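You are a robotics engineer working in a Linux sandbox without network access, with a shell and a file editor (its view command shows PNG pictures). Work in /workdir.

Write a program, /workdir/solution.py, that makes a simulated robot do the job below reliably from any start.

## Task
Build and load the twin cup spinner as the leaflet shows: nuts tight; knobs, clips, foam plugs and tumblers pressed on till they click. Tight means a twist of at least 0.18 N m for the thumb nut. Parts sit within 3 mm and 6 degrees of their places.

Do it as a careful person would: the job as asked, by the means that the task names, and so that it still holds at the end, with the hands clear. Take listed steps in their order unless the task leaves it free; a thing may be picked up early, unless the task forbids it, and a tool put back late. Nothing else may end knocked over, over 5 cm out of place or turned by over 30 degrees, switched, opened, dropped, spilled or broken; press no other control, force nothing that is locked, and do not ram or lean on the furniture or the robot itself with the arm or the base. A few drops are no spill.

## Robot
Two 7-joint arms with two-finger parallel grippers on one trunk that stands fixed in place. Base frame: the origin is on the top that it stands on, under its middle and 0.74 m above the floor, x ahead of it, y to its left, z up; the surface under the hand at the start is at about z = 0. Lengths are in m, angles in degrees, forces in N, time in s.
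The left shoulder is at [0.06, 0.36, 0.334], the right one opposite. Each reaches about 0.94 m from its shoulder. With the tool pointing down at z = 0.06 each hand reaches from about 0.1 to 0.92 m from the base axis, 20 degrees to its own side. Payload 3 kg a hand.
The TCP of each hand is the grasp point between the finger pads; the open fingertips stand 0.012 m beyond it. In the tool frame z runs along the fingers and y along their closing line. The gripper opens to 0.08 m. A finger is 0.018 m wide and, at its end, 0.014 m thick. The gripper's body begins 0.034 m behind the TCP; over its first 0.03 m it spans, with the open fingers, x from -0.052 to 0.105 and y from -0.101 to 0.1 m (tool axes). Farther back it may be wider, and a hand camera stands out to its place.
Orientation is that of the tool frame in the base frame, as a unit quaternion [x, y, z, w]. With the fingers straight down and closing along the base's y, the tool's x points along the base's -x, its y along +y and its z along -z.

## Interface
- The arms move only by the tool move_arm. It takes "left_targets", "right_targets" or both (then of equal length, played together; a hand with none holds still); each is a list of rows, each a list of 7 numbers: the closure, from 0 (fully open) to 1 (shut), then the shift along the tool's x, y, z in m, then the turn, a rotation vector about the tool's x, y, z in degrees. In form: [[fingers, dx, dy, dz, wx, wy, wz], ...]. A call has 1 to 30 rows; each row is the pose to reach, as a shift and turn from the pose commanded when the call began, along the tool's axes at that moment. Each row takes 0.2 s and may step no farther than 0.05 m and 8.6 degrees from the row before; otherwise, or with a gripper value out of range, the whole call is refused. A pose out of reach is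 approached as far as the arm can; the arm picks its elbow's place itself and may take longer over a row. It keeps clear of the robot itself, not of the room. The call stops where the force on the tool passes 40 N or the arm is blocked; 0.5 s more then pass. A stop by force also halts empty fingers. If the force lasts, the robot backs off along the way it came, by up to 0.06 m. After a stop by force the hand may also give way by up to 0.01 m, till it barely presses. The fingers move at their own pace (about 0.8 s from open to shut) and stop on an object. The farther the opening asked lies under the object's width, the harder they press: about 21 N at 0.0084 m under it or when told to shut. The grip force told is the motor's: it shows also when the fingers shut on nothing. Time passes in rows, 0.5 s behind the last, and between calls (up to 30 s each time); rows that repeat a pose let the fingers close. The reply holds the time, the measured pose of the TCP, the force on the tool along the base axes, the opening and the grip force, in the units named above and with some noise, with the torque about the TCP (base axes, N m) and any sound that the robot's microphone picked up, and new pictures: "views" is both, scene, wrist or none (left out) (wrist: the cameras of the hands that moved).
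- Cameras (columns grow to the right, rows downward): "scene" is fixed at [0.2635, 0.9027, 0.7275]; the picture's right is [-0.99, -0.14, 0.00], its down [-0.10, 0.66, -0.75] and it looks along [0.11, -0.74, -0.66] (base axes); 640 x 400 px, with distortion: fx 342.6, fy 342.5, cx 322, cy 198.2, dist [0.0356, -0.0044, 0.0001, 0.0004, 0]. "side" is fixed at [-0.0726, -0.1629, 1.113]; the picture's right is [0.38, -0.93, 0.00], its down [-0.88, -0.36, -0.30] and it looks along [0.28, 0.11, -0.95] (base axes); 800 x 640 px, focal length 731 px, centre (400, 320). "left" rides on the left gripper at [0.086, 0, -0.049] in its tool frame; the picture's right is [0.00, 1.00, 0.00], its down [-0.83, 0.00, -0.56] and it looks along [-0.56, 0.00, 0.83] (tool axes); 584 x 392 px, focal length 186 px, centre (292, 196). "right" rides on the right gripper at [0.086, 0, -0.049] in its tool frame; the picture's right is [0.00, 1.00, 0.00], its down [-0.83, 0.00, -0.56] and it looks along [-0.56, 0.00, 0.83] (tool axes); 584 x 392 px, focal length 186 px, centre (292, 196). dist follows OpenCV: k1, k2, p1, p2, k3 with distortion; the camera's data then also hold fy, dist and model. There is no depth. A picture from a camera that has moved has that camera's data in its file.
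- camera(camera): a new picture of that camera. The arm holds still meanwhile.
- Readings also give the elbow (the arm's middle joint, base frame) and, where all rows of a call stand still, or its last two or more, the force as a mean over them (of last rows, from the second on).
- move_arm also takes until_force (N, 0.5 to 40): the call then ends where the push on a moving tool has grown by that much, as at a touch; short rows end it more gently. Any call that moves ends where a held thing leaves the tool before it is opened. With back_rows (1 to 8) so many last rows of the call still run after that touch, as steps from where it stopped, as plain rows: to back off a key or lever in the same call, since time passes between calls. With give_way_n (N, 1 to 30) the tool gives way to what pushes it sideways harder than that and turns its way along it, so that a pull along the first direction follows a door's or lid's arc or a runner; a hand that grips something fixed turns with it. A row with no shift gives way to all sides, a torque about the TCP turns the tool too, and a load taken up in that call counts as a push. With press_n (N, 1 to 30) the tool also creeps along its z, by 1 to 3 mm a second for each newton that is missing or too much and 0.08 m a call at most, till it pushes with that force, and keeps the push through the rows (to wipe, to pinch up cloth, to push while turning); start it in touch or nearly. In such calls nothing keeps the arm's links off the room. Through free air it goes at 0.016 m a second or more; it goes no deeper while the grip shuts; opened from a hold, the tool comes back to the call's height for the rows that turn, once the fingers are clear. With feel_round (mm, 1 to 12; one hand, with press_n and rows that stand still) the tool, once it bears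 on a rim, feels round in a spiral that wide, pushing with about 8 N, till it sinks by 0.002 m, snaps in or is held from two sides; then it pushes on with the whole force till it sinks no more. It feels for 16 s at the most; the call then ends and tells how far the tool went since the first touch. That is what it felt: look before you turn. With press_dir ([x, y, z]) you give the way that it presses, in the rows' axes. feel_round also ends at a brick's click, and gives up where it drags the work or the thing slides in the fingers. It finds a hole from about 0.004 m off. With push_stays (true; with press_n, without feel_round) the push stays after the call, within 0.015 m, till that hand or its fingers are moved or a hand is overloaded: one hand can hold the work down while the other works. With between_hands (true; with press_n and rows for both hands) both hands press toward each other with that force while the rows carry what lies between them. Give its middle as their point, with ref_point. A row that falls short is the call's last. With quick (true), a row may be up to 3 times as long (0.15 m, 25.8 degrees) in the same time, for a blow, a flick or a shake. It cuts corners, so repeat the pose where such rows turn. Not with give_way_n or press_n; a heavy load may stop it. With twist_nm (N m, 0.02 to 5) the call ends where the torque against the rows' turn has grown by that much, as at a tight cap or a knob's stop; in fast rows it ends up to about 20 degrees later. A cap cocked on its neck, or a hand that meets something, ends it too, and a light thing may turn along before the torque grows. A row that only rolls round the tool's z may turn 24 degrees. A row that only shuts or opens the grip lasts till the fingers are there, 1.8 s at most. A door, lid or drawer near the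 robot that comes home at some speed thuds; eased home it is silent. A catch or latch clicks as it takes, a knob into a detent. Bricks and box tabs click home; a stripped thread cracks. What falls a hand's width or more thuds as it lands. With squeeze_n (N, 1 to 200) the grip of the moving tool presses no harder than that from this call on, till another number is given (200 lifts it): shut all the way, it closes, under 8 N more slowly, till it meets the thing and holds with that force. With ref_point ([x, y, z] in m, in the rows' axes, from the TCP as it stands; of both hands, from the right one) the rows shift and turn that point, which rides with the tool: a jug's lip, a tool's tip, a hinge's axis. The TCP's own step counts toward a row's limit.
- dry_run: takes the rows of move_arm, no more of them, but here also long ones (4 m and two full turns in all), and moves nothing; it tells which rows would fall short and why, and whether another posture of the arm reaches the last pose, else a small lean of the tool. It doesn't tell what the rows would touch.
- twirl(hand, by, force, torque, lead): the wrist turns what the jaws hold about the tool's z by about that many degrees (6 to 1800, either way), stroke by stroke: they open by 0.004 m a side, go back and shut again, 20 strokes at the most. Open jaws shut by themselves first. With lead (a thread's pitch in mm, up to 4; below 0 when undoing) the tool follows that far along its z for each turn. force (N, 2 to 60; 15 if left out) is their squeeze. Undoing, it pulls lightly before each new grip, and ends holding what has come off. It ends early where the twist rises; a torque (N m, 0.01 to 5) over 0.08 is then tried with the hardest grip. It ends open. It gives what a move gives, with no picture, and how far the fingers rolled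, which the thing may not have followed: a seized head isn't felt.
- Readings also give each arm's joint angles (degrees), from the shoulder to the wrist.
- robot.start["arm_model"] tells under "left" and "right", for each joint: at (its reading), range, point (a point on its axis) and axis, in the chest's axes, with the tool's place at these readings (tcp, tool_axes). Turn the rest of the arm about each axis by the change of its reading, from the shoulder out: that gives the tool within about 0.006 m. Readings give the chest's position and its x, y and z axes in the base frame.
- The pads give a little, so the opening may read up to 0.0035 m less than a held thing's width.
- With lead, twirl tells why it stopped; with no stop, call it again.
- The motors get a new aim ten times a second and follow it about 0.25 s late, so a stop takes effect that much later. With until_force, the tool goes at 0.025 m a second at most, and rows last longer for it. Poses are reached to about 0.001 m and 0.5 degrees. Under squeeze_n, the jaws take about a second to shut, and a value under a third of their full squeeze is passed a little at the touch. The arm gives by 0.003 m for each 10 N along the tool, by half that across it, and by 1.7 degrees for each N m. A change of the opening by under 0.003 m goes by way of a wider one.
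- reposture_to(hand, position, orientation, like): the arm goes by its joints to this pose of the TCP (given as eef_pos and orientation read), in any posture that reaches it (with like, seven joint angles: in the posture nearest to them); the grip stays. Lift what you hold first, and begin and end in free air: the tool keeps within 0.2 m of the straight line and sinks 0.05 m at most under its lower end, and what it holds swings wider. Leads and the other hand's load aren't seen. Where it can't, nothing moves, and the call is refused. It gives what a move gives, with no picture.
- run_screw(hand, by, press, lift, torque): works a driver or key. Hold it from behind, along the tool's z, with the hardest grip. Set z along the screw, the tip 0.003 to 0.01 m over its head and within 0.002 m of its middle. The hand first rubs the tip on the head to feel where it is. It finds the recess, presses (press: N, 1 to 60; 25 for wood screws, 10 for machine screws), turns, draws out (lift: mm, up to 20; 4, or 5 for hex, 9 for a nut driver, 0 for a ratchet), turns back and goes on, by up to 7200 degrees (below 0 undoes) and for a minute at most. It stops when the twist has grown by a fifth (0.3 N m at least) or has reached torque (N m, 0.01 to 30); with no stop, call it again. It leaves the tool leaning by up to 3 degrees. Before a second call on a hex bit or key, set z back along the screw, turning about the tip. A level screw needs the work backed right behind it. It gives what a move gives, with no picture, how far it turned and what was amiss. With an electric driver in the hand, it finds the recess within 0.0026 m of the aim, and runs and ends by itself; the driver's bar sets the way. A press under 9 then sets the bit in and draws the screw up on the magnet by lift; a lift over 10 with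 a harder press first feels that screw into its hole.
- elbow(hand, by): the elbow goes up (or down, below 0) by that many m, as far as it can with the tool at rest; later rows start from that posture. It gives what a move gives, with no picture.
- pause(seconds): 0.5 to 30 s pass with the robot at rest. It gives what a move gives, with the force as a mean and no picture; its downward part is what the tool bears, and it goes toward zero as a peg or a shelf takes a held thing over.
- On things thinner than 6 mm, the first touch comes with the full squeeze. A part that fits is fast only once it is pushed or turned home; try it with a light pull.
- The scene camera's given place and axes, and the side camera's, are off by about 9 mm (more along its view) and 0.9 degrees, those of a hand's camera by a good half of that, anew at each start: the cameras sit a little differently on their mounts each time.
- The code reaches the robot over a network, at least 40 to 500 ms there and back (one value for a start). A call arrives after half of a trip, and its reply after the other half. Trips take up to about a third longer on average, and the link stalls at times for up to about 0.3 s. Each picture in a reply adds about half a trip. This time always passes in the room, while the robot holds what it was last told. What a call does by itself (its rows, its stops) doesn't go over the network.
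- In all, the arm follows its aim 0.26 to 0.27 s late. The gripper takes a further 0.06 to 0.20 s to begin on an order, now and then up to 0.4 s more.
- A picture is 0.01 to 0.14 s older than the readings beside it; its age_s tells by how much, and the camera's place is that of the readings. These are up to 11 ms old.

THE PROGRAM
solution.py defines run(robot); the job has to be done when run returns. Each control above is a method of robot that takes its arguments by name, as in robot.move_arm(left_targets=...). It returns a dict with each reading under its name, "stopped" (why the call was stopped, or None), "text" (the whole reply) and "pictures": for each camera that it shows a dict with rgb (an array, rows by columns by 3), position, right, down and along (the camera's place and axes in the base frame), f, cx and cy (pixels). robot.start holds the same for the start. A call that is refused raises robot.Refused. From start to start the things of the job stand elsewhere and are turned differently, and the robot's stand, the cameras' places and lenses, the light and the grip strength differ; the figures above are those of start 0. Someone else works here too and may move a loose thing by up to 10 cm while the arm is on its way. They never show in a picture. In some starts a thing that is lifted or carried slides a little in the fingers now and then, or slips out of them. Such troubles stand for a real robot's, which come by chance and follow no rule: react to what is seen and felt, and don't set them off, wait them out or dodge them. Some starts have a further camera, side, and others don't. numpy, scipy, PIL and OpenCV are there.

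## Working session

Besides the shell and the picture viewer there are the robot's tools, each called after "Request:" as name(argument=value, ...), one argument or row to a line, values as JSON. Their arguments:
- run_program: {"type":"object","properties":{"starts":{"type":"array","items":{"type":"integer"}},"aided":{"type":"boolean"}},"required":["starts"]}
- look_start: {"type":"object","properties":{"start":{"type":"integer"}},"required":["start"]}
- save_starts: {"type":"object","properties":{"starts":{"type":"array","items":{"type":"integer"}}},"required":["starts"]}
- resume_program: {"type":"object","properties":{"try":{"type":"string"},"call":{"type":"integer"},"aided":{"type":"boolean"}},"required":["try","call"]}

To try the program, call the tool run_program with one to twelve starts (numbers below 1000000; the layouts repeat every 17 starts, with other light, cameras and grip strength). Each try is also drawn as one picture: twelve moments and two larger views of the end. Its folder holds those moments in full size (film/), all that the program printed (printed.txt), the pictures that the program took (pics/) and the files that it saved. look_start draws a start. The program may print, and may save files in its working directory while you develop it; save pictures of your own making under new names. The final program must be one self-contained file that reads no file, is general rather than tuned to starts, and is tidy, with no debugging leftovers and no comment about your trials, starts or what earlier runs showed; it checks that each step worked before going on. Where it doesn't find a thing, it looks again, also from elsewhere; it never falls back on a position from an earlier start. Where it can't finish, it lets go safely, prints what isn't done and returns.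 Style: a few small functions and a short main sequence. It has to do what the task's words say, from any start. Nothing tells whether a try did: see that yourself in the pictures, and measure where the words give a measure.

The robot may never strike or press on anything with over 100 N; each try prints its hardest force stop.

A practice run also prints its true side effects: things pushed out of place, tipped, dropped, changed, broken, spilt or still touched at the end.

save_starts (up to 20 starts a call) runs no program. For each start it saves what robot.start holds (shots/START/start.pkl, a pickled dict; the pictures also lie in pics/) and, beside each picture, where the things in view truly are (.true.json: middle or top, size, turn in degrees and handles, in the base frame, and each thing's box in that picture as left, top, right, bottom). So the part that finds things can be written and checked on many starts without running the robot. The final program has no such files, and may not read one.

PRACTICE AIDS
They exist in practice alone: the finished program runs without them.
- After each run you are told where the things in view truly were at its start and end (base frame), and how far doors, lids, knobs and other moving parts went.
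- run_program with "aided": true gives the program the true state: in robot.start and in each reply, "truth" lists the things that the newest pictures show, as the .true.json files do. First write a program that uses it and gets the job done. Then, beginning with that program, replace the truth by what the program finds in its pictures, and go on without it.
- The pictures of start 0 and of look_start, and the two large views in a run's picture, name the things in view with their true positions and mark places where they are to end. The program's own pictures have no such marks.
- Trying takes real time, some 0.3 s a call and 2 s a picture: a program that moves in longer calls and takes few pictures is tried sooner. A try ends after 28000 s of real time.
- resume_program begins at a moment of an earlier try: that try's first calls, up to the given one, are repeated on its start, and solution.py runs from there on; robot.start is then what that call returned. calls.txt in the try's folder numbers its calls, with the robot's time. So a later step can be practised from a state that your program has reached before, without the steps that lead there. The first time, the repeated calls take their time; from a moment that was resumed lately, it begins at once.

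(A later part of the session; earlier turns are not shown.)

View /workdir/v/a.png

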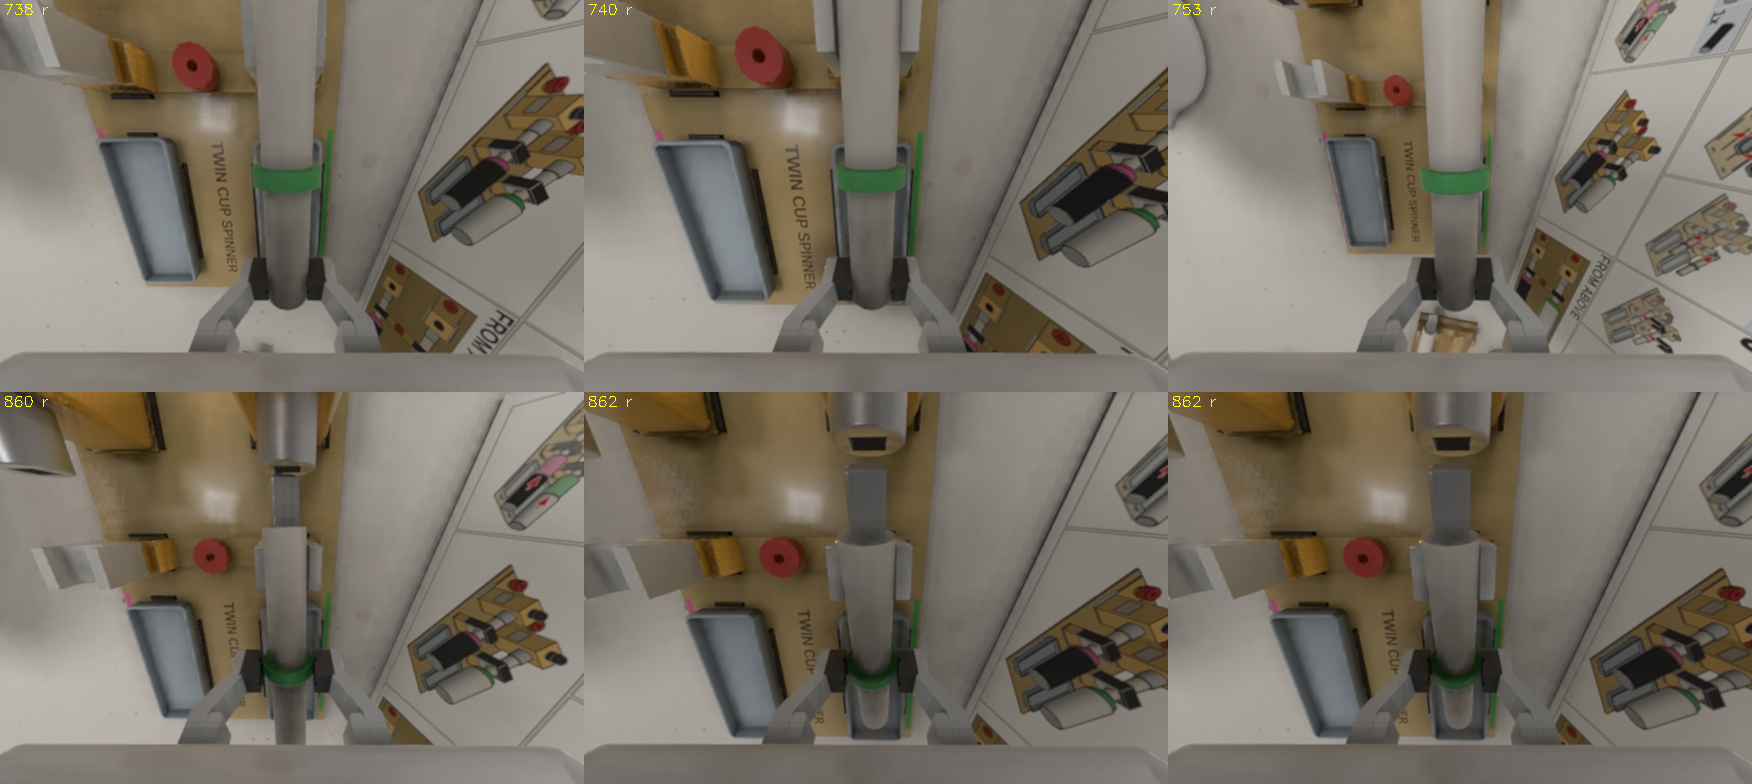

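```bash
cd /workdir && wc -l src/*.py && cat src/10_geom.py src/20_parts.py src/25_kinds.py
```

```text
  240 src/10_geom.py
   51 src/20_parts.py
   83 src/25_kinds.py
  135 src/30_kin.py
  236 src/40_arm.py
  257 src/50_vision.py
  162 src/60_plan.py
  173 src/70_survey.py
  337 src/80_skills.py
  104 src/90_main.py
 1778 total
"""Builds and loads the twin cup spinner. Lengths are in mm, angles in degrees, poses are 4 x 4 matrices."""
import itertools
import re
from functools import cached_property

import cv2
import numpy as np
from numpy.linalg import inv, norm
from scipy.spatial.distance import cdist
from scipy.spatial.transform import Rotation

cv2.setNumThreads(1)
X, Y, Z = np.eye(3)
FAR = 40.0  # clearances beyond this don't matter
TRIES = 6
RANDOM = np.random.default_rng(0)


class Trouble(Exception):
    """A step did not work out."""


# ---------------------------------------------------------------- geometry

def pose(shift=(0, 0, 0), turn=(0, 0, 0)):
    """The pose with this shift and rotation vector."""
    result = np.eye(4)
    result[:3, :3], result[:3, 3] = cv2.Rodrigues(np.radians(turn, dtype=float))[0], shift
    return result


def axes_pose(origin, x, z):
    return np.vstack([np.column_stack([x, np.cross(z, x), z, origin]), [0, 0, 0, 1]])


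def turn_about(point, turn):
    return pose(point, turn) @ pose(-np.asarray(point, float))


def turn_of(frame):
    return np.degrees(Rotation.from_matrix(frame[..., :3, :3]).as_rotvec())


def apply(frame, points):
    """Points carried by a pose, or by each of several."""
    return points @ np.swapaxes(frame[..., :3, :3], -1, -2) + frame[..., None, :3, 3]


def unit(vector):
    return vector / np.maximum(norm(vector, axis=-1, keepdims=True), 1e-9)


def blend(first, last, share):
    return pose(share * (last - first)[:3, 3]) @ first @ pose(turn=share * turn_of(inv(first) @ last))


def between(first, last, step, turn_step):
    """Evenly spaced poses that lead from first to last."""
    count = int(max(norm((last - first)[:3, 3]) / step, norm(turn_of(inv(first) @ last)) / turn_step)) + 1
    return [blend(first, last, k / count) for k in range(1, count + 1)]


class Solid:
    """A box whose edges along one axis may be rounded; fully rounded, it is a cylinder."""

    def __init__(self, x, y, z, radius=0.0, axis=2, colour=None):
        low, high = np.array([span if np.ndim(span) else (-span, span) for span in (x, y, z)], float).T
        self.centre, self.half, self.radius, self.colour = (low + high) / 2, (high - low) / 2, radius, colour
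        self.order = [(axis + 1) % 3, (axis + 2) % 3, axis]
        self.u, self.v, self.w = np.eye(3)[self.order]
        self.length = self.half[axis]
        self.core = (self.half - radius) * (self.u + self.v)

    def distance(self, points):
        u, v, w = (abs(points[..., k] - self.centre[k]) - self.half[k] for k in self.order)
        u, v = u + self.radius, v + self.radius
        side = np.hypot(np.maximum(u, 0), np.maximum(v, 0)) + np.minimum(np.maximum(u, v), 0) - self.radius
        return np.hypot(np.maximum(side, 0), np.maximum(w, 0)) + np.minimum(np.maximum(side, w), 0)

    def outward(self, angles):
        """Side normals at these angles (radians) and the outline's points that belong to them."""
        normals = np.outer(np.cos(angles), self.u) + np.outer(np.sin(angles), self.v)
        return normals, self.centre + np.sign(normals) * self.core + self.radius * normals

    def outline(self, step):
        """Points and tangents round the middle cross-section."""
        corners = self.outward((np.arange(64) + 0.5) * np.pi / 32)[1]
        sides = np.roll(corners, -1, 0) - corners
        ends = np.cumsum(norm(sides, axis=1))
        count = max(int(ends[-1] / step), 8)
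        along = (np.arange(count) + 0.5) * ends[-1] / count
        k = np.searchsorted(ends, along)
        return corners[k] + sides[k] - unit(sides[k]) * (ends[k] - along)[:, None], unit(sides[k])

    def skin(self, step):
        """Points all over the surface."""
        loop = np.vstack([self.outline(step)[0], self.outward(np.pi / 4 * np.arange(1, 8, 2))[1]])
        heights = np.linspace(-self.length, self.length, int(2 * self.length / step) + 2)
        spans = [np.linspace(-h, h, int(2 * h / step) + 2)[1:-1] for h in self.half[self.order[:2]]]
        cap = self.centre + np.reshape([a * self.u + b * self.v for a, b in itertools.product(*spans)], (-1, 3))
        cap = cap[self.distance(cap) < 0]
        return np.vstack([loop + h * self.w for h in heights] + [cap + h * self.w for h in heights[[0, -1]]])

    def creases(self, step):
        """Points and tangents along the sharp edges."""
        loop, tangents = self.outline(step)
        lines = [(loop + h * self.w, tangents) for h in (-self.length, self.length)]
        return lines + (self.uprights(np.pi / 4 * np.arange(1, 8, 2), step) if not self.radius else [])

    def limbs(self, eye, step):
        """Points and tangents along the two lines where the rounded side turns away from the eye."""
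        angles = (np.arange(180) + 0.5) * np.pi / 90
        normals, points = self.outward(angles)
        facing = ((eye - points) * normals).sum(1) > 0
        return self.uprights(angles[facing != np.roll(facing, 1)], step) if self.radius else []

    def uprights(self, angles, step):
        heights = np.linspace(-self.length, self.length, int(2 * self.length / step) + 2)[1:-1, None]
        return [(foot + heights * self.w, np.tile(self.w, (len(heights), 1))) for foot in self.outward(angles)[1]]

    @cached_property
    def faces(self):
        normals, points = self.outward(np.linspace(0, 2 * np.pi, 24 if self.radius else 4, endpoint=False))
        offsets = np.r_[(normals * points).sum(1), self.length + np.array([1, -1]) * (self.centre @ self.w)]
        return np.vstack([normals, self.w, -self.w]), offsets - 0.1 - 0.009 * self.radius

    def hides(self, points, eye):
        normals, offsets = self.faces
        slope = normals @ (eye - points).T + 1e-9
        crossing = (offsets[:, None] - normals @ points.T) / slope
        return np.where(slope < 0, crossing, 0).max(0) < np.where(slope > 0, crossing, 1).min(0)


def cylinder(radius, span, axis=2, at=(0, 0), colour=None):
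    spans = [(c - radius, c + radius) for c in at]
    spans.insert(axis, span)
    return Solid(*spans, radius, axis, colour)


class Shape:
    """A union of solids."""

    def __init__(self, *solids, step=10.0):
        self.solids, self.step = solids, step
        low = np.min([s.centre - s.half for s in solids], 0)
        high = np.max([s.centre + s.half for s in solids], 0)
        self.centre, self.size = (low + high) / 2, high - low
        self.corners = np.array(list(itertools.product(*zip(low, high))))

    def distance(self, points):
        return np.min([s.distance(points) for s in self.solids], 0)

    def hides(self, points, eye):
        return np.any([s.hides(points, eye) for s in self.solids], 0)

    @cached_property
    def skin(self):
        points = np.vstack([s.skin(self.step) for s in self.solids])
        return points[self.distance(points) > -0.2]

    @cached_property
    def patches(self):
        """For each colour, points on the surface, away from the edges."""
        found = {}
        for solid in self.solids:
            if solid.colour not in (None, 'steel') and np.sort(solid.half)[1] > 3:
                points = solid.skin(self.step / 2)
                inner = (abs(points - solid.centre) < solid.half - 1.5).sum(1) >= 2 - bool(solid.radius)
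                found.setdefault(solid.colour, []).append(points[inner & (self.distance(points) > -0.2)])
        return [(colour, RANDOM.permutation(np.vstack(points))[:150]) for colour, points in found.items()]

    @cached_property
    def creases(self):
        """For each solid, its sharp edges without the seams where it runs flush into a like one."""
        found = []
        for solid in self.solids:
            points, tangents = map(np.vstack, zip(*solid.creases(self.step / 3)))
            across = unit(np.cross(tangents, (0.3, 0.5, 0.8)))
            ring = [points + 0.3 * (np.cos(a) * across + np.sin(a) * np.cross(tangents, across))
                    for a in np.arange(12) * np.pi / 6]
            alike = Shape(*(s for s in self.solids if s.colour == solid.colour))
            sharp = ~np.isin((alike.distance(np.array(ring)) < 0).sum(0), (5, 6, 7, 12))
            found.append((points[sharp], tangents[sharp]))
        return found

    def edges(self, eye):
        """Points and tangents of the edges that a camera at this point can tell apart.

        Black shows only its outline, a thin blue wall only its lit rim, any other thin solid only its outline."""
        lines = [(*line, np.full(len(line[0]), k)) for k, solid in enumerate(self.solids)
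                 for line in [self.creases[k]] + solid.limbs(eye, self.step / 3)]
        points, tangents, owner = map(np.concatenate, zip(*lines))
        seen = ~self.hides(points, eye)
        points, tangents, owner = points[seen], tangents[seen], owner[seen]
        beyond, plain = points + 200 * unit(points - eye), np.ones(len(points), bool)
        black = np.array([solid.colour == 'black' for solid in self.solids])[owner]
        for k, solid in enumerate(self.solids):
            which = black if solid.colour == 'black' else owner == k
            if solid.colour == 'black' or norm(eye - solid.centre) > 70 * solid.half.min():
                plain[which] &= solid.hides(points[which], beyond[which]) == (solid.colour == 'blue')
        return points[plain], tangents[plain]


class Thing:
    """A shape that stands somewhere in the room. Its riders keep their places on it when it moves."""

    def __init__(self, name, shape, place=None):
        self.name, self.shape, self.riders, self.pose = name, shape, [], place

    @property
    def pose(self):
        return self._pose

    @pose.setter
    def pose(self, place):
        self._pose = place
        for rider in self.riders:
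            rider.pose = place @ rider.place

    @property
    def centre(self):
        return apply(self.pose, self.shape.centre)[0]


def clearance(points, things, radii=0.0):
    """For each row of points, how far the balls round them stay from the things."""
    flat = points.reshape(-1, 3)
    radii = np.broadcast_to(radii, points.shape[:-1]).ravel()
    best, reach = np.full(len(flat), FAR), FAR + radii.max()
    low, high = flat.min(0) - reach, flat.max(0) + reach
    for thing in things:
        corners = apply(thing.pose, thing.shape.corners)
        first, last = corners.min(0), corners.max(0)
        if (first < high).all() and (last > low).all():
            near = np.flatnonzero(flat[:, 2] < last[2] + reach)
            near = near[((flat[near] > first - reach) & (flat[near] < last + reach)).all(1)]
            distance = thing.shape.distance(apply(inv(thing.pose), flat[near])) - radii[near]
            best[near] = np.minimum(best[near], distance)
    return best.reshape(points.shape[:-1]).min(-1)


# ---------------------------------------------------------------- the kit

def mirrored(*spans):
    """A span and its mirror image."""
    return [(low, high) for a, b in spans for low, high in ((a, b), (-b, -a))]


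STUDS = np.array([(-170, -60, 0), (-170, 60, 0), (-15, 0, 0)], float)


def plate_shape():
    solids = [Solid(190, 100, (0, 7), colour='gold')]
    solids += [cylinder(3, (7, 20), at=stud[:2], colour='steel') for stud in STUDS]
    for lane, side in itertools.product((-60, 60), (-1, 1)):
        for x, y, length, width in ((-115, 26.5 * side, 25, 2), (-15 + 14.5 * side, 0, 2, 16),
                                    (100 + 73 * side, 0, 2, 12), (100, 30 * side, 50, 2)):
            solids.append(Solid((x - length, x + length), (lane + y - width, lane + y + width), (7, 10), colour='black'))
    return Shape(*solids, step=18.0)


def arm_shape(colour):
    return Shape(Solid((-85, -63), 6, 6, colour='steel'), cylinder(11, (-63, 85), 0, colour='white'),
                 cylinder(15, (10.5, 18.5), 0, colour=colour))


PLATE = plate_shape()
MOTOR = Shape(Solid((-62, 32), 24, (0, 4), colour='gold'), Solid((-6.5, 36), 23, (4, 85), 2, colour='gold'),
              cylinder(3, (85, 96), at=(14, 0), colour='steel'), cylinder(13, (36, 62), 0, (0, 62), 'steel'))
BRIDGE = Shape(Solid(12, 83, (0, 4), colour='gold'),
               *(Solid(12, y, (4, 28), colour='gold') for y in mirrored((37.5, 83))),
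               *(Solid(12, y, (28, 34), colour='gold') for y in mirrored((42.5, 78))),
               *(Solid(4, y, (34, 42), colour='steel') for y in mirrored((52, 68))))
NUT = Shape(cylinder(8.3, (0, 8)), cylinder(12.8, (8, 20.3), colour='red'), step=7.0)
KNOB = Shape(cylinder(10.6, (0, 18), colour='black'), step=7.0)
SADDLE = Shape(Solid(12, 18, (0, 14.5), colour='white'),
               *(Solid(12, y, (14.5, 30), colour='white') for y in mirrored((11.5, 18))), step=8.0)
CLIP = Shape(Solid(12, 23, (46, 53), colour='black'),
             *(Solid(12, y, (0, 46), colour='black') for y in mirrored((19, 23))), step=8.0)
TRAY = Shape(Solid(69, 26, (0, 2), colour='blue'),
             *(Solid(66, y, (0, 16), colour='blue') for y in mirrored((24.5, 27))),
             *(Solid(x, 23, (0, 16), colour='blue') for x in mirrored((67.5, 70))))
ARMS = {colour: arm_shape(colour) for colour in ('green', 'pink')}
PLUGS = {colour: Shape(cylinder(23, (0, 126), colour=colour), step=12.0) for colour in ('green', 'pink')}
TUMBLERS = {colour: Shape(cylinder(26.5, (0, 130), colour=colour), step=12.0) for colour in ('white', 'black')}

WALL = Shape(Solid((8, 2000), 2000, (0, 2000)))
RACK = Shape(Solid(58, 50, (0, 8)), *(Solid(x, 50, (0, 24)) for x in mirrored((38, 52))))
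LEAFLET = Shape(Solid((0, 4), 211, (7, 103)), Solid((-0.5, 0), (-185, -54), (19, 87), colour='gold'), step=24.0)
LEAFLET_STAND = Shape(Solid((0, 12), 212, (0, 308)), Solid((0, 130), 170, (0, 308)))
LEAN = pose(turn=31 * Y)

class Grasp:
    """The tool's pose in a part's frame, the part's width there, and a cost for being less than ideal."""

    def __init__(self, tool, width, cost):
        self.tool, self.width, self.cost = tool, width, cost


def grasps(points, width, closing=Y, pitches=range(-45, 46, 15), ideal=0, cost=0):
    """Grasps at some points, the best first, pitched about the closing line, with the camera on either side."""
    return [Grasp(pose(point, pitch * closing) @ axes_pose(np.zeros(3), side * np.cross(Z, closing), -Z), width,
                  cost + 6 * k + 0.3 * abs(pitch - ideal))
            for k, point in enumerate(points) for pitch in pitches for side in (1, -1)]


class Kind:
    """A kind of part: how it looks, how it is held and how it goes on."""

    def __init__(self, shape, likeness, folds, holds, entry, force, clicks=False, rest=np.eye(4)):
        self.shape, self.likeness, self.folds, self.rests = shape, likeness, folds, [rest]
        self.entry, self.force, self.clicks = np.array(entry, float), force, clicks
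        self.grasps = holds[::2] if folds == ROUND else holds
        self.turns = np.array([pose(turn=360 * k / folds * Z) for k in range(folds)])


def sleeve_grasps(width, top):
    tilts = (-90, -75, -60, -45, -30, 30, 45, 60, 75, 90)
    holds = grasps([(0, 0, top - depth) for depth in (45, 28, 14)], width, pitches=tilts)
    for hold in holds:
        hold.cost = 0.2 * (hold.tool[2, 3] - top + 45)
    return holds


ROUND = 24
NUT_TRAVEL = 6.7  # how far a nut runs down its stud
TIGHT = 0.23  # N m
DRAG_LEVER = 200  # how far from its middle the plate rubs on the bench
KINDS = {
    'motor': Kind(MOTOR, 0.67, 1, grasps([(14, 0, 70), (14, 0, 76)], 48)
                  + grasps([(14, y, z) for y, z in ((16, 33), (-16, 33), (22, 82), (-22, 82), (0, 88.5))], 44, X,
                           range(-75, 76, 15), cost=80), (0, 0, 17), 8),
    'bridge': Kind(BRIDGE, 0.6, 2, grasps([(0, 60, 22)], 46) + grasps([(0, 60, 22)], 24, X, cost=60), (0, 0, 17), 8),
    'nut': Kind(NUT, 0.85, ROUND, grasps([(0, 0, 18), (0, 0, 21.5)], 25.5, pitches=range(-63, 64, 9)), (0, 0, 7.5), 4),
    'knob': Kind(KNOB, 0.9, ROUND, grasps([(0, 0, 16), (0, 0, 19), (0, 0, 22)], 21), (0, 0, 13), 12, True),
    'saddle': Kind(SADDLE, 0.45, 2, grasps([(0, 0, 21), (0, 0, 26)], 36)[::2]
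                   + grasps([(0, 0, 17), (0, 14, 24), (0, -14, 24)], 24, X, cost=50)[::2], (0, 0, 11), 8),
    'tray': Kind(TRAY, 0.8, 2, grasps([(0, 0, 17.5), (0, 0, 20.5), (25, 0, 20.5), (-25, 0, 20.5)], 54)[::2],
                 (0, 0, 7), 6),
    'clip': Kind(CLIP, 0.76, 2, grasps([(0, 0, 44)], 46)[::2]
                 + grasps([(0, 0, 59.5), (0, 19, 55), (0, -19, 55)], 24, X, cost=80)[::2], (0, 0, 48), 12, True),
    **{f'{colour} arm': Kind(shape, 0.52, 1, grasps([(70, 0, 0), (76, 0, 0)], 22, pitches=range(-60, 61, 15))
                             + grasps([(14.5, 0, 0)], 30, cost=40), (26, 0, 0), 6, rest=pose(27 * Z))
       for colour, shape in ARMS.items()},
    **{f'{colour} plug': Kind(shape, 0.84, ROUND, sleeve_grasps(46, 128), (71, 0, 0), 12, True)
       for colour, shape in PLUGS.items()},
    **{f'{colour} tumbler': Kind(shape, likeness, ROUND, sleeve_grasps(53, 130), (122, 0, 0), 12, True)
       for (colour, shape), likeness in zip(TUMBLERS.items(), (0.58, 0.9))},
}


SEARCH_ORDER = ('motor', 'bridge', 'nut', 'clip', 'knob', 'saddle', 'green plug', 'pink plug', 'black tumbler', 'tray',
                'green arm', 'pink arm', 'white tumbler')


def leaflet_steps():
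    """The kinds of the parts and their places on the plate, in the leaflet's order."""
    def pair(kinds, x, z, turn=0 * Y):
        return [(kind, pose((x, lane, z), turn)) for kind, lane in zip(kinds, (60, -60))]

    return (pair(['motor'] * 2, -124, 7) + [('bridge', pose((-15, 0, 7)))]
            + pair(['nut'] * 2, -170, 10 + NUT_TRAVEL) + [('nut', pose((-15, 0, 10 + NUT_TRAVEL)))]
            + pair(['knob'] * 2, -110, 93) + pair(['saddle'] * 2, -15, 41) + pair(['tray'] * 2, 100, 7)
            + pair(['green arm', 'pink arm'], 1, 68) + pair(['clip'] * 2, -15, 35)
            + pair(['green plug', 'pink plug'], 20, 68, 90 * Y)
            + pair(['white tumbler', 'black tumbler'], 31, 68, 90 * Y))


class Part(Thing):
    """A part of the kit. Once fitted, it has a place on the plate; while astray, it is not where its pose says."""

    def __init__(self, name):
        super().__init__(name, KINDS[name].shape)
        self.kind, self.place, self.astray = KINDS[name], None, True
```

```bash
cd /workdir && cat src/30_kin.py src/40_arm.py
```

```text
# ---------------------------------------------------------------- the arms' geometry

CAMERA = pose((86, 0, -49), (-26.76, -26.76, 87.09))  # a hand camera's nominal mount
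PALM = Shape(Solid(23, 102, (-62, -34), 8), Solid(32, 104, (-132, -62), 20),
             Solid((76, 106), 16, (-72, -34)), Solid((25, 85), 10, (-100, -60)),
             Solid((-53, -25), 15, (-95, -46)), step=14.0)
FINGER = np.array([(x, y, z) for z, half, thick in ((12, 9, 14), (4, 9, 14), (-4, 9, 14), (-10, 9.5, 18), (-16, 10, 22),
                                                    (-22, 10.5, 26.5), (-30, 10.5, 26.5))
                   for x in (-half, 0, half) for y in (0, thick / 2, thick)])
HAND_BALLS, HAND_RADIUS = np.array([(0, -70, -80), (0, 0, -80), (0, 70, -80), (70, 0, -65), (0, 0, -20)], float), 42.0


def hand_points(gap):
    finger = FINGER + gap / 2 * Y
    return np.vstack([PALM.skin, finger, finger * (1, -1, 1)])


def spin(axis, angles):
    """Rotation matrices about one axis."""
    cross, angles = np.cross(np.eye(3), axis), np.radians(angles)[..., None, None]
    return np.eye(3) + np.sin(angles) * cross + (1 - np.cos(angles)) * (cross @ cross)


def rotate(matrices, vectors):
    return (matrices @ vectors[..., None])[..., 0]


def angle_about(axis, first, second):
    along = (first @ axis) * (second @ axis)
    return np.degrees(np.arctan2(np.cross(first, second) @ axis, (first * second).sum(-1) - along))


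def two_turns(outer, inner, first, second, sign):
    """The angles about two square axes that carry one vector to another; NaN where there are none."""
    a, b = second @ outer, first @ inner
    with np.errstate(invalid='ignore'):
        c = sign * np.sqrt((first * first).sum(-1) - a * a - b * b)
    middle = a[..., None] * outer + b[..., None] * inner + c[..., None] * np.cross(outer, inner)
    return angle_about(outer, middle, second), angle_about(inner, first, middle)


class Linkage:
    """The kinematics of one arm."""

    def __init__(self, start, name):
        model = start['arm_model'][name]
        chest = axes_pose(1000 * np.array(start['chest position']), *np.array(start['chest axes'])[[0, 2]])
        self.zero, (self.low, self.high) = np.array(model['at']), np.array(model['range']).T
        self.points = apply(chest, 1000 * np.array(model['point']))
        self.axes = unit(np.array(model['axis']) @ chest[:3, :3].T)
        self.tool = chest @ axes_pose(1000 * np.array(model['tcp']), *np.array(model['tool_axes'])[[0, 2]])

    def forward(self, postures):
        """The tool's poses and the joints' points and axes."""
        frames, step = np.tile(np.eye(4), (2, len(postures), 1, 1))
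        points, axes = np.zeros((2, len(postures), 7, 3))
        for j, (point, axis) in enumerate(zip(self.points, self.axes)):
            points[:, j], axes[:, j] = apply(frames, point[None])[:, 0], frames[:, :3, :3] @ axis
            step[:, :3, :3] = spin(axis, postures[:, j] - self.zero[j])
            step[:, :3, 3] = point - step[:, :3, :3] @ point
            frames = frames @ step
        return frames @ self.tool, points, axes

    def balls(self, postures):
        """The tool's poses, and centres and radii of balls that cover the arm from the shoulder to the hand."""
        tools, points, axes = self.forward(postures)
        shoulder, upper, elbow, wrist = (points[:, j] for j in (1, 2, 3, 5))
        forearm = axes[:, 4] * ((elbow - wrist) * axes[:, 4]).sum(1, keepdims=True)
        balls = [(shoulder + side * 65 * axes[:, 1], 66) for side in (-1, 1)]
        balls += [(shoulder + t * (upper - shoulder), 65) for t in (0.3, 0.55, 0.8)]
        balls += [(wrist + t * forearm, 62) for t in (0.85, 0.65)]
        for side in (-1, 1):
            balls += [(elbow + side * 58 * axes[:, 3], 62), (wrist + side * 55 * axes[:, 5], 62)]
            balls += [(wrist + t * forearm + side * 60 * axes[:, 5], 48) for t in (0.45, 0.22)]
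        balls += [(tools[:, :3, 3] - back * tools[:, :3, 2], 52) for back in (245, 200, 155)]
        return tools, np.stack([b[0] for b in balls], 1), np.array([b[1] for b in balls], float)

    def slack(self, postures):
        return np.minimum(postures - self.low, self.high - postures).min(-1)

    def postures(self, tools, step=12.0):
        """Postures that reach these poses, on every branch and for many angles of the last joint, and whose they are."""
        a, (shoulder, elbow, wrist, last) = self.axes, self.points[[1, 3, 5, 6]]
        which, q7, side = (v.ravel() for v in np.meshgrid(
            np.arange(len(tools)), np.arange(self.low[6] + 5, self.high[6], step) - self.zero[6], (-1, 1)))
        motion, undo = (np.asarray(tools) @ inv(self.tool))[which], spin(a[6], -q7)
        turned = motion[:, :3, :3] @ undo
        back = shoulder - motion[:, :3, 3] - rotate(motion[:, :3, :3], last + undo @ (wrist - last))
        lower, upper = wrist - elbow, shoulder - elbow
        with np.errstate(invalid='ignore'):
            bend = np.degrees(np.arccos((lower @ lower + upper @ upper - (back * back).sum(1))
                                        / (2 * norm(lower) * norm(upper))))
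        now = angle_about(a[3], upper, lower)
        q4 = np.sign(now) * bend - now
        q5, q6 = two_turns(a[4], a[5], rotate(turned.swapaxes(1, 2), back), spin(a[3], -q4) @ upper - lower, side)
        rest, found = turned @ (spin(a[3], q4) @ spin(a[4], q5) @ spin(a[5], q6)).swapaxes(1, 2), []
        for flip in (-1, 1):
            q1, q2 = two_turns(a[0], a[1], np.tile(a[2], (len(q7), 1)), rest @ a[2], flip)
            q3 = angle_about(a[2], a[1], rotate((spin(a[0], q1) @ spin(a[1], q2)).swapaxes(1, 2), rest @ a[1]))
            found.append((np.column_stack([q1, q2, q3, q4, q5, q6, q7]) + self.zero - self.low) % 360 + self.low)
        found = np.vstack(found)
        within = self.slack(found) > 4
        return found[within], np.tile(which, 2)[within]

    def jacobians(self, postures):
        """The tool's poses, and how it shifts and turns with each joint; a degree counts as 5 mm."""
        tools, points, axes = self.forward(postures)
        return tools, np.dstack([np.cross(axes, tools[:, None, :3, 3] - points) * np.pi / 180, 5 * axes])

    def agility(self, postures):
        """How readily the tool moves in its worst direction: zero in a singular posture, about two in a good one."""
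        return np.linalg.svd(self.jacobians(postures)[1], compute_uv=False)[:, -1]

    def track(self, postures, paths):
        """How each posture changes, by the least joint motion, along its path of tool poses; NaN where it can't."""
        trail = [postures]
        for tools in np.swapaxes(paths, 0, 1):
            for _ in range(3):
                now, jacobian = self.jacobians(postures)
                error = np.c_[(tools - now)[:, :3, 3], 5 * turn_of(tools[:, :3, :3] @ now[:, :3, :3].swapaxes(1, 2))]
                weights = np.linalg.solve(jacobian.swapaxes(1, 2) @ jacobian + 0.02 * np.eye(6), error[..., None])
                postures = postures + np.clip(jacobian @ weights, -25, 25)[..., 0]
            trail.append(np.where(norm(error, axis=1, keepdims=True) < 3, postures, np.nan))
        return np.stack(trail, 1)

    def strain(self, postures):
        """A cost for cramped, stretched or twisted postures."""
        cramped = 0.35 * np.maximum(19 - self.slack(postures), 0) ** 2 + 1.5 * np.maximum(55 - postures[..., 3], 0)
        return cramped + abs(postures) @ (0.05, 0, 0.15, 0, 0.15, 0, 0)


def distance_in_joints(first, second):
    return 0.2 * abs(first - second).max(-1) + 0.05 * abs(first - second).sum(-1)


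# ---------------------------------------------------------------- moving the arms

OPEN = 80.0
BASE = Shape(Solid((-150, 76), 92, (0, 25), 70), Solid((-130, 70), 70, (0, 140), 68), cylinder(60, (0, 334)))
KEEP_OFF = Shape(Solid((-174, 100), 116, (0, 49), 94), Solid((-154, 94), 94, (0, 164), 92), cylinder(84, (0, 334)))
MAST = Shape(cylinder(24, (0, 830)), Solid((-40, 120), 70, (740, 950)))
MAST_FOOT = Shape(Solid((-95, 85), 34, (60, 105), 10), cylinder(50, (0, 60), at=(10, 0)))


class Cell:
    """The robot, its last readings and all that is known to stand round it."""

    def __init__(self, robot):
        self.robot, self.reading = robot, robot.start
        self.arms = [Arm(self, name) for name in ('left', 'right')]
        self.fixtures = [Thing('bench', Shape(Solid(3000, 3000, (-500, 0))), pose()),
                         Thing('mast', MAST, pose((10, 0, 90), -13 * Y)), Thing('mast', MAST_FOOT, pose())]
        self.fixtures += [Thing(name, shape, pose(arm.points[1] * (1, 1, 0)))
                          for arm in self.arms for name, shape in (('base', BASE), ('keep off', KEEP_OFF))]
        self.room, self.parts, self.plate = {}, [], Thing('plate', PLATE)
        self.plate.kind = Kind(PLATE, 1, 1, [], 0 * Z, 0)
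        self.attempt, self.failures = None, []  # the tool's pose at the present piece of work, and at those that failed

    def obstacles(self, *but):
        held = [arm.load for arm in self.arms] + [part for part in self.parts if part.astray]
        return [thing for thing in (*self.fixtures, *self.room.values(), self.plate, *self.parts)
                if thing.pose is not None and thing not in but and thing not in held]

    def standing(self, *but):
        """The obstacles that stand on the bench and are as large as their shapes."""
        return [thing for thing in self.obstacles(*but) if thing.name not in ('bench', 'wall', 'unseen', 'keep off')]

    def choose_homes(self):
        """Picks for each arm a high posture to wait in, turned outward as far as the walls allow."""
        homes = np.array([(-turn, -25, 0, 115, 0, 85, 0) for turn in (75, 50, 25, 0)], float)
        for arm in self.arms:
            arm.home = homes[np.argmax(np.r_[arm.body_room(homes[:-1]) > 30, True])]

    def call(self, control, **arguments):
        try:
            self.reading = getattr(self.robot, control)(**arguments)
        except self.robot.Refused as refusal:
            raise Trouble(f'{control} was refused: {refusal}') from None
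        return self.reading


class Arm(Linkage):
    def __init__(self, cell, name):
        super().__init__(cell.reading, name)
        self.cell, self.name, self.mount, self.closure = cell, name, CAMERA, 0.0
        self.load, self.hold, self.held_gap = None, None, 0  # what the hand holds, its pose in the tool frame, its width
        self.imprint, self.misses = None, 0  # how the load looked at first; how often it has missed its place
        self.home, self.trail = None, []  # the posture to wait in; the poses that lead back to free air

    def read(self, key):
        return np.array(self.cell.reading[f'{self.name}_{key}'])

    @property
    def other(self):
        return next(arm for arm in self.cell.arms if arm is not self)

    @property
    def posture(self):
        return self.read('joint angles')

    @property
    def gap(self):
        return 1000 * self.read('finger_gap')

    @property
    def pose(self):
        return pose(1000 * self.read('eef_pos'), Rotation.from_quat(self.read('orientation')).as_rotvec(degrees=True))

    def body_room(self, postures, other=None):
        """How far the arm, its hand aside, stays from the room and from the other arm in the given posture."""
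        tools, balls, radii = self.balls(postures)
        room = clearance(balls[:, 4:], self.cell.obstacles(), radii[4:])
        hand = apply(tools, HAND_BALLS)
        folded = (norm(hand[:, :, None] - balls[:, None, :7], axis=-1) - radii[:7] - HAND_RADIUS).min((1, 2))
        room = np.minimum(room, folded)
        if other is not None:
            tool, theirs, sizes = self.other.balls(other[None])
            ours, theirs = np.hstack([balls, hand]), np.vstack([theirs[0], apply(tool[0], HAND_BALLS)])
            hands = np.full(len(HAND_BALLS), HAND_RADIUS)
            apart = cdist(ours.reshape(-1, 3), theirs) - np.r_[sizes, hands]
            room = np.minimum(room, (apart.min(1).reshape(len(ours), -1) - np.r_[radii, hands]).min(1) - 10)
        return room

    def room(self, postures, other=None):
        """How far the arm, its hand and its load stay from everything else."""
        points = hand_points(self.gap)[::3]
        if self.load:
            points = np.vstack([points, apply(self.hold, self.load.shape.skin[::2])])
        hand = clearance(apply(self.forward(postures)[0], points), self.cell.obstacles())
        return np.minimum(hand, self.body_room(postures, self.other.posture if other is None else other))

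    def route(self, goal, margin=22.0):
        """Postures that lead clear of everything from the present one to the goal."""
        ends = np.array([self.posture, goal])
        slack = np.minimum(self.room(ends) - 2, margin)

        def free(first, last):
            steps = np.linspace(first, last, int(abs(last - first).max() / 2.5) + 3)
            needed = np.min(slack + 0.6 * abs(steps[:, None] - ends).max(-1), 1).clip(max=margin)
            return all((self.room(steps[k::n]) >= needed[k::n]).all() for k, n in ((2, 6), (0, 1)))

        if free(*ends):
            return [goal]
        trees = [[[end]] for end in ends]
        for spread in (10, 25, 45, 70):
            shares = RANDOM.uniform(0, 1, (150, 1))
            vias = ends[0] + shares * (goal - ends[0]) + RANDOM.normal(0, spread, (150, 7))
            vias = vias.clip(self.low + 12, self.high - 12)
            vias = vias[self.room(vias) > margin + 5]
            for via in vias[np.argsort(norm(vias[:, None] - ends, axis=-1).sum(1))][:20]:
                nearest = [sorted(tree, key=lambda way: len(way) * 60 + norm(way[-1] - via))[:2] for tree in trees]
                ways = [next((way + [via] for way in near if free(way[-1], via)), None) for near in nearest]
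                if all(ways):
                    return ways[0][1:] + ways[1][-2::-1]
                for tree, way in zip(trees, ways):
                    tree += [way] if way else []
        raise Trouble(f'no free way for the {self.name} arm')

    def travel(self, goal, tool=None):
        """Goes by the joints to a posture, ending exactly on the tool's pose if one is given."""
        stops, last = [], self.posture
        for via in self.route(goal):
            stops, last = stops + self.legs(last, via), via
        for stop in stops:
            self.swing(stop, tool if stop is stops[-1] else None)
            if abs(self.posture - stop).max() > 25:
                raise Trouble(f'the {self.name} arm took another posture')

    def swing(self, goal, tool=None):
        """One leg by the joints; the stretches where that is refused, as near the other arm, go by rows."""
        vias = np.linspace(self.posture, goal, int(abs(goal - self.posture).max() / 15) + 2)[1:]
        stops = list(zip(vias, self.forward(vias)[0]))
        stops[-1] = stops[-1] if tool is None else (goal, tool)
        while stops:
            reached = next((k for k in reversed(range(len(stops))) if self.reposture(*stops[k])), None)
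            if reached is None:
                self.slide(stops[0][1], 15)
            del stops[:(reached or 0) + 1]

    def reposture(self, posture, tool):
        try:
            reply = self.cell.call('reposture_to', hand=self.name, position=(tool[:3, 3] / 1000).tolist(),
                                   orientation=Rotation.from_matrix(tool[:3, :3]).as_quat().tolist(), like=posture.tolist())
        except Trouble:
            return None
        return self.checked(reply)

    def legs(self, first, last):
        """Splits a move by the joints until the tool keeps near a straight line in each leg."""
        path = self.forward(np.linspace(first, last, 7))[0][:, :3, 3]
        bulge, sag = norm(path - np.linspace(*path[[0, -1]], 7), axis=1).max(), path[[0, -1], 2].min() - path[:, 2].min()
        if bulge < 120 and sag < 25 and abs(last - first).max() < 130:
            return [last]
        return self.legs(first, (first + last) / 2) + self.legs((first + last) / 2, last)

    def checked(self, reply):
        if reply['stopped']:
            raise Trouble(f"the {self.name} arm stopped: {reply['stopped']}")
        return reply

    def play(self, tools, closures=None, start=None, **options):
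        """Runs the tool through poses in one call; start is the commanded pose, if that isn't the measured one."""
        steps = inv(self.pose if start is None else start) @ np.array(tools)
        closures = closures or [self.closure] * len(tools)
        rows, self.closure = np.c_[closures, steps[:, :3, 3] / 1000, turn_of(steps)], closures[-1]
        return self.cell.call('move_arm', **{f'{self.name}_targets': rows.tolist()}, **options)

    def slide(self, tool, step=25.0, **options):
        """Moves the tool along a straight line; tells whether it got there without a touch."""
        for _ in range(3):
            reply = self.play(between(self.pose, tool, step, 7.0)[:28], **options)
            if reply['stopped'] and 'until_force' in options:
                return False
            self.checked(reply)
            if norm((tool - self.pose)[:3, 3]) < 3.5 and norm(turn_of(inv(self.pose) @ tool)) < 2.5:
                return True
        raise Trouble(f'the {self.name} arm fell short')

    def still(self, rows=1, **options):
        """Rows without any shift, for the fingers or for pressing."""
        targets = [[self.closure] + [0.0] * 6] * rows
        return self.cell.call('move_arm', **{f'{self.name}_targets': targets}, **options)

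    def jaws(self, gap, **options):
        self.closure = float(np.clip(1 - gap / OPEN, 0, 1))
        return self.still(**options)

    def best_posture(self, tools, margin=25.0):
        """Of all ways to reach one of these poses, the roomy one that is nearest: its cost, the posture, the pose."""
        postures, which = self.postures(tools)
        cost = self.strain(postures) + distance_in_joints(postures, self.posture)
        order = np.argsort(cost)[:300]
        for chunk in np.array_split(order, len(order) // 30 + 1) if len(order) else ():
            for k in chunk[self.room(postures[chunk], self.other.home) > margin]:
                return cost[k], postures[k], tools[which[k]]
        return np.inf, None, None

    def ways(self, paths, costs, groups):
        """The best ways to run through paths of tool poses: their costs, first postures and paths' numbers."""
        postures, which = self.postures(paths[:, 0])
        rank = costs[which] + self.strain(postures)
        for key, most in ((which, 6), (groups[which], 40)):
            rank[rank_within(key, rank) >= most] = np.inf
        best = np.argsort(rank)[:min(np.isfinite(rank).sum(), 500)]
        trails, which = self.track(postures[best], paths[which[best], 1:]), which[best]
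        good = self.slack(trails).min(1) > 3
        if not good.any():
            return [], [], which[good]
        trails, which = trails[good], which[good]
        room = self.body_room(trails[:, 1::2].reshape(-1, 7), self.other.home).reshape(len(which), -1).min(1)
        cost = costs[which] + self.strain(trails).max(1) + 2 * np.maximum(25 - room, 0)
        cost += 0.2 * abs(np.diff(trails, axis=1)).max((1, 2))
        cost += 70 * np.maximum(1.3 - self.agility(trails[:, 3:].reshape(-1, 7)).reshape(len(which), -1).min(1), 0)
        return cost[room > 4], trails[room > 4, 0], which[room > 4]

    def go(self, posture, tool):
        self.other.park()
        self.travel(posture, tool)

    def park(self):
        if abs(self.posture - self.home).max() > 12:
            self.travel(self.home)


def rank_within(groups, costs):
    """For each entry, how many of its group cost less."""
    order, ranks = np.lexsort((costs, groups)), np.zeros(len(costs), int)
    ranks[order] = np.arange(len(costs)) - np.searchsorted(groups[order], groups[order])
    return ranks
```

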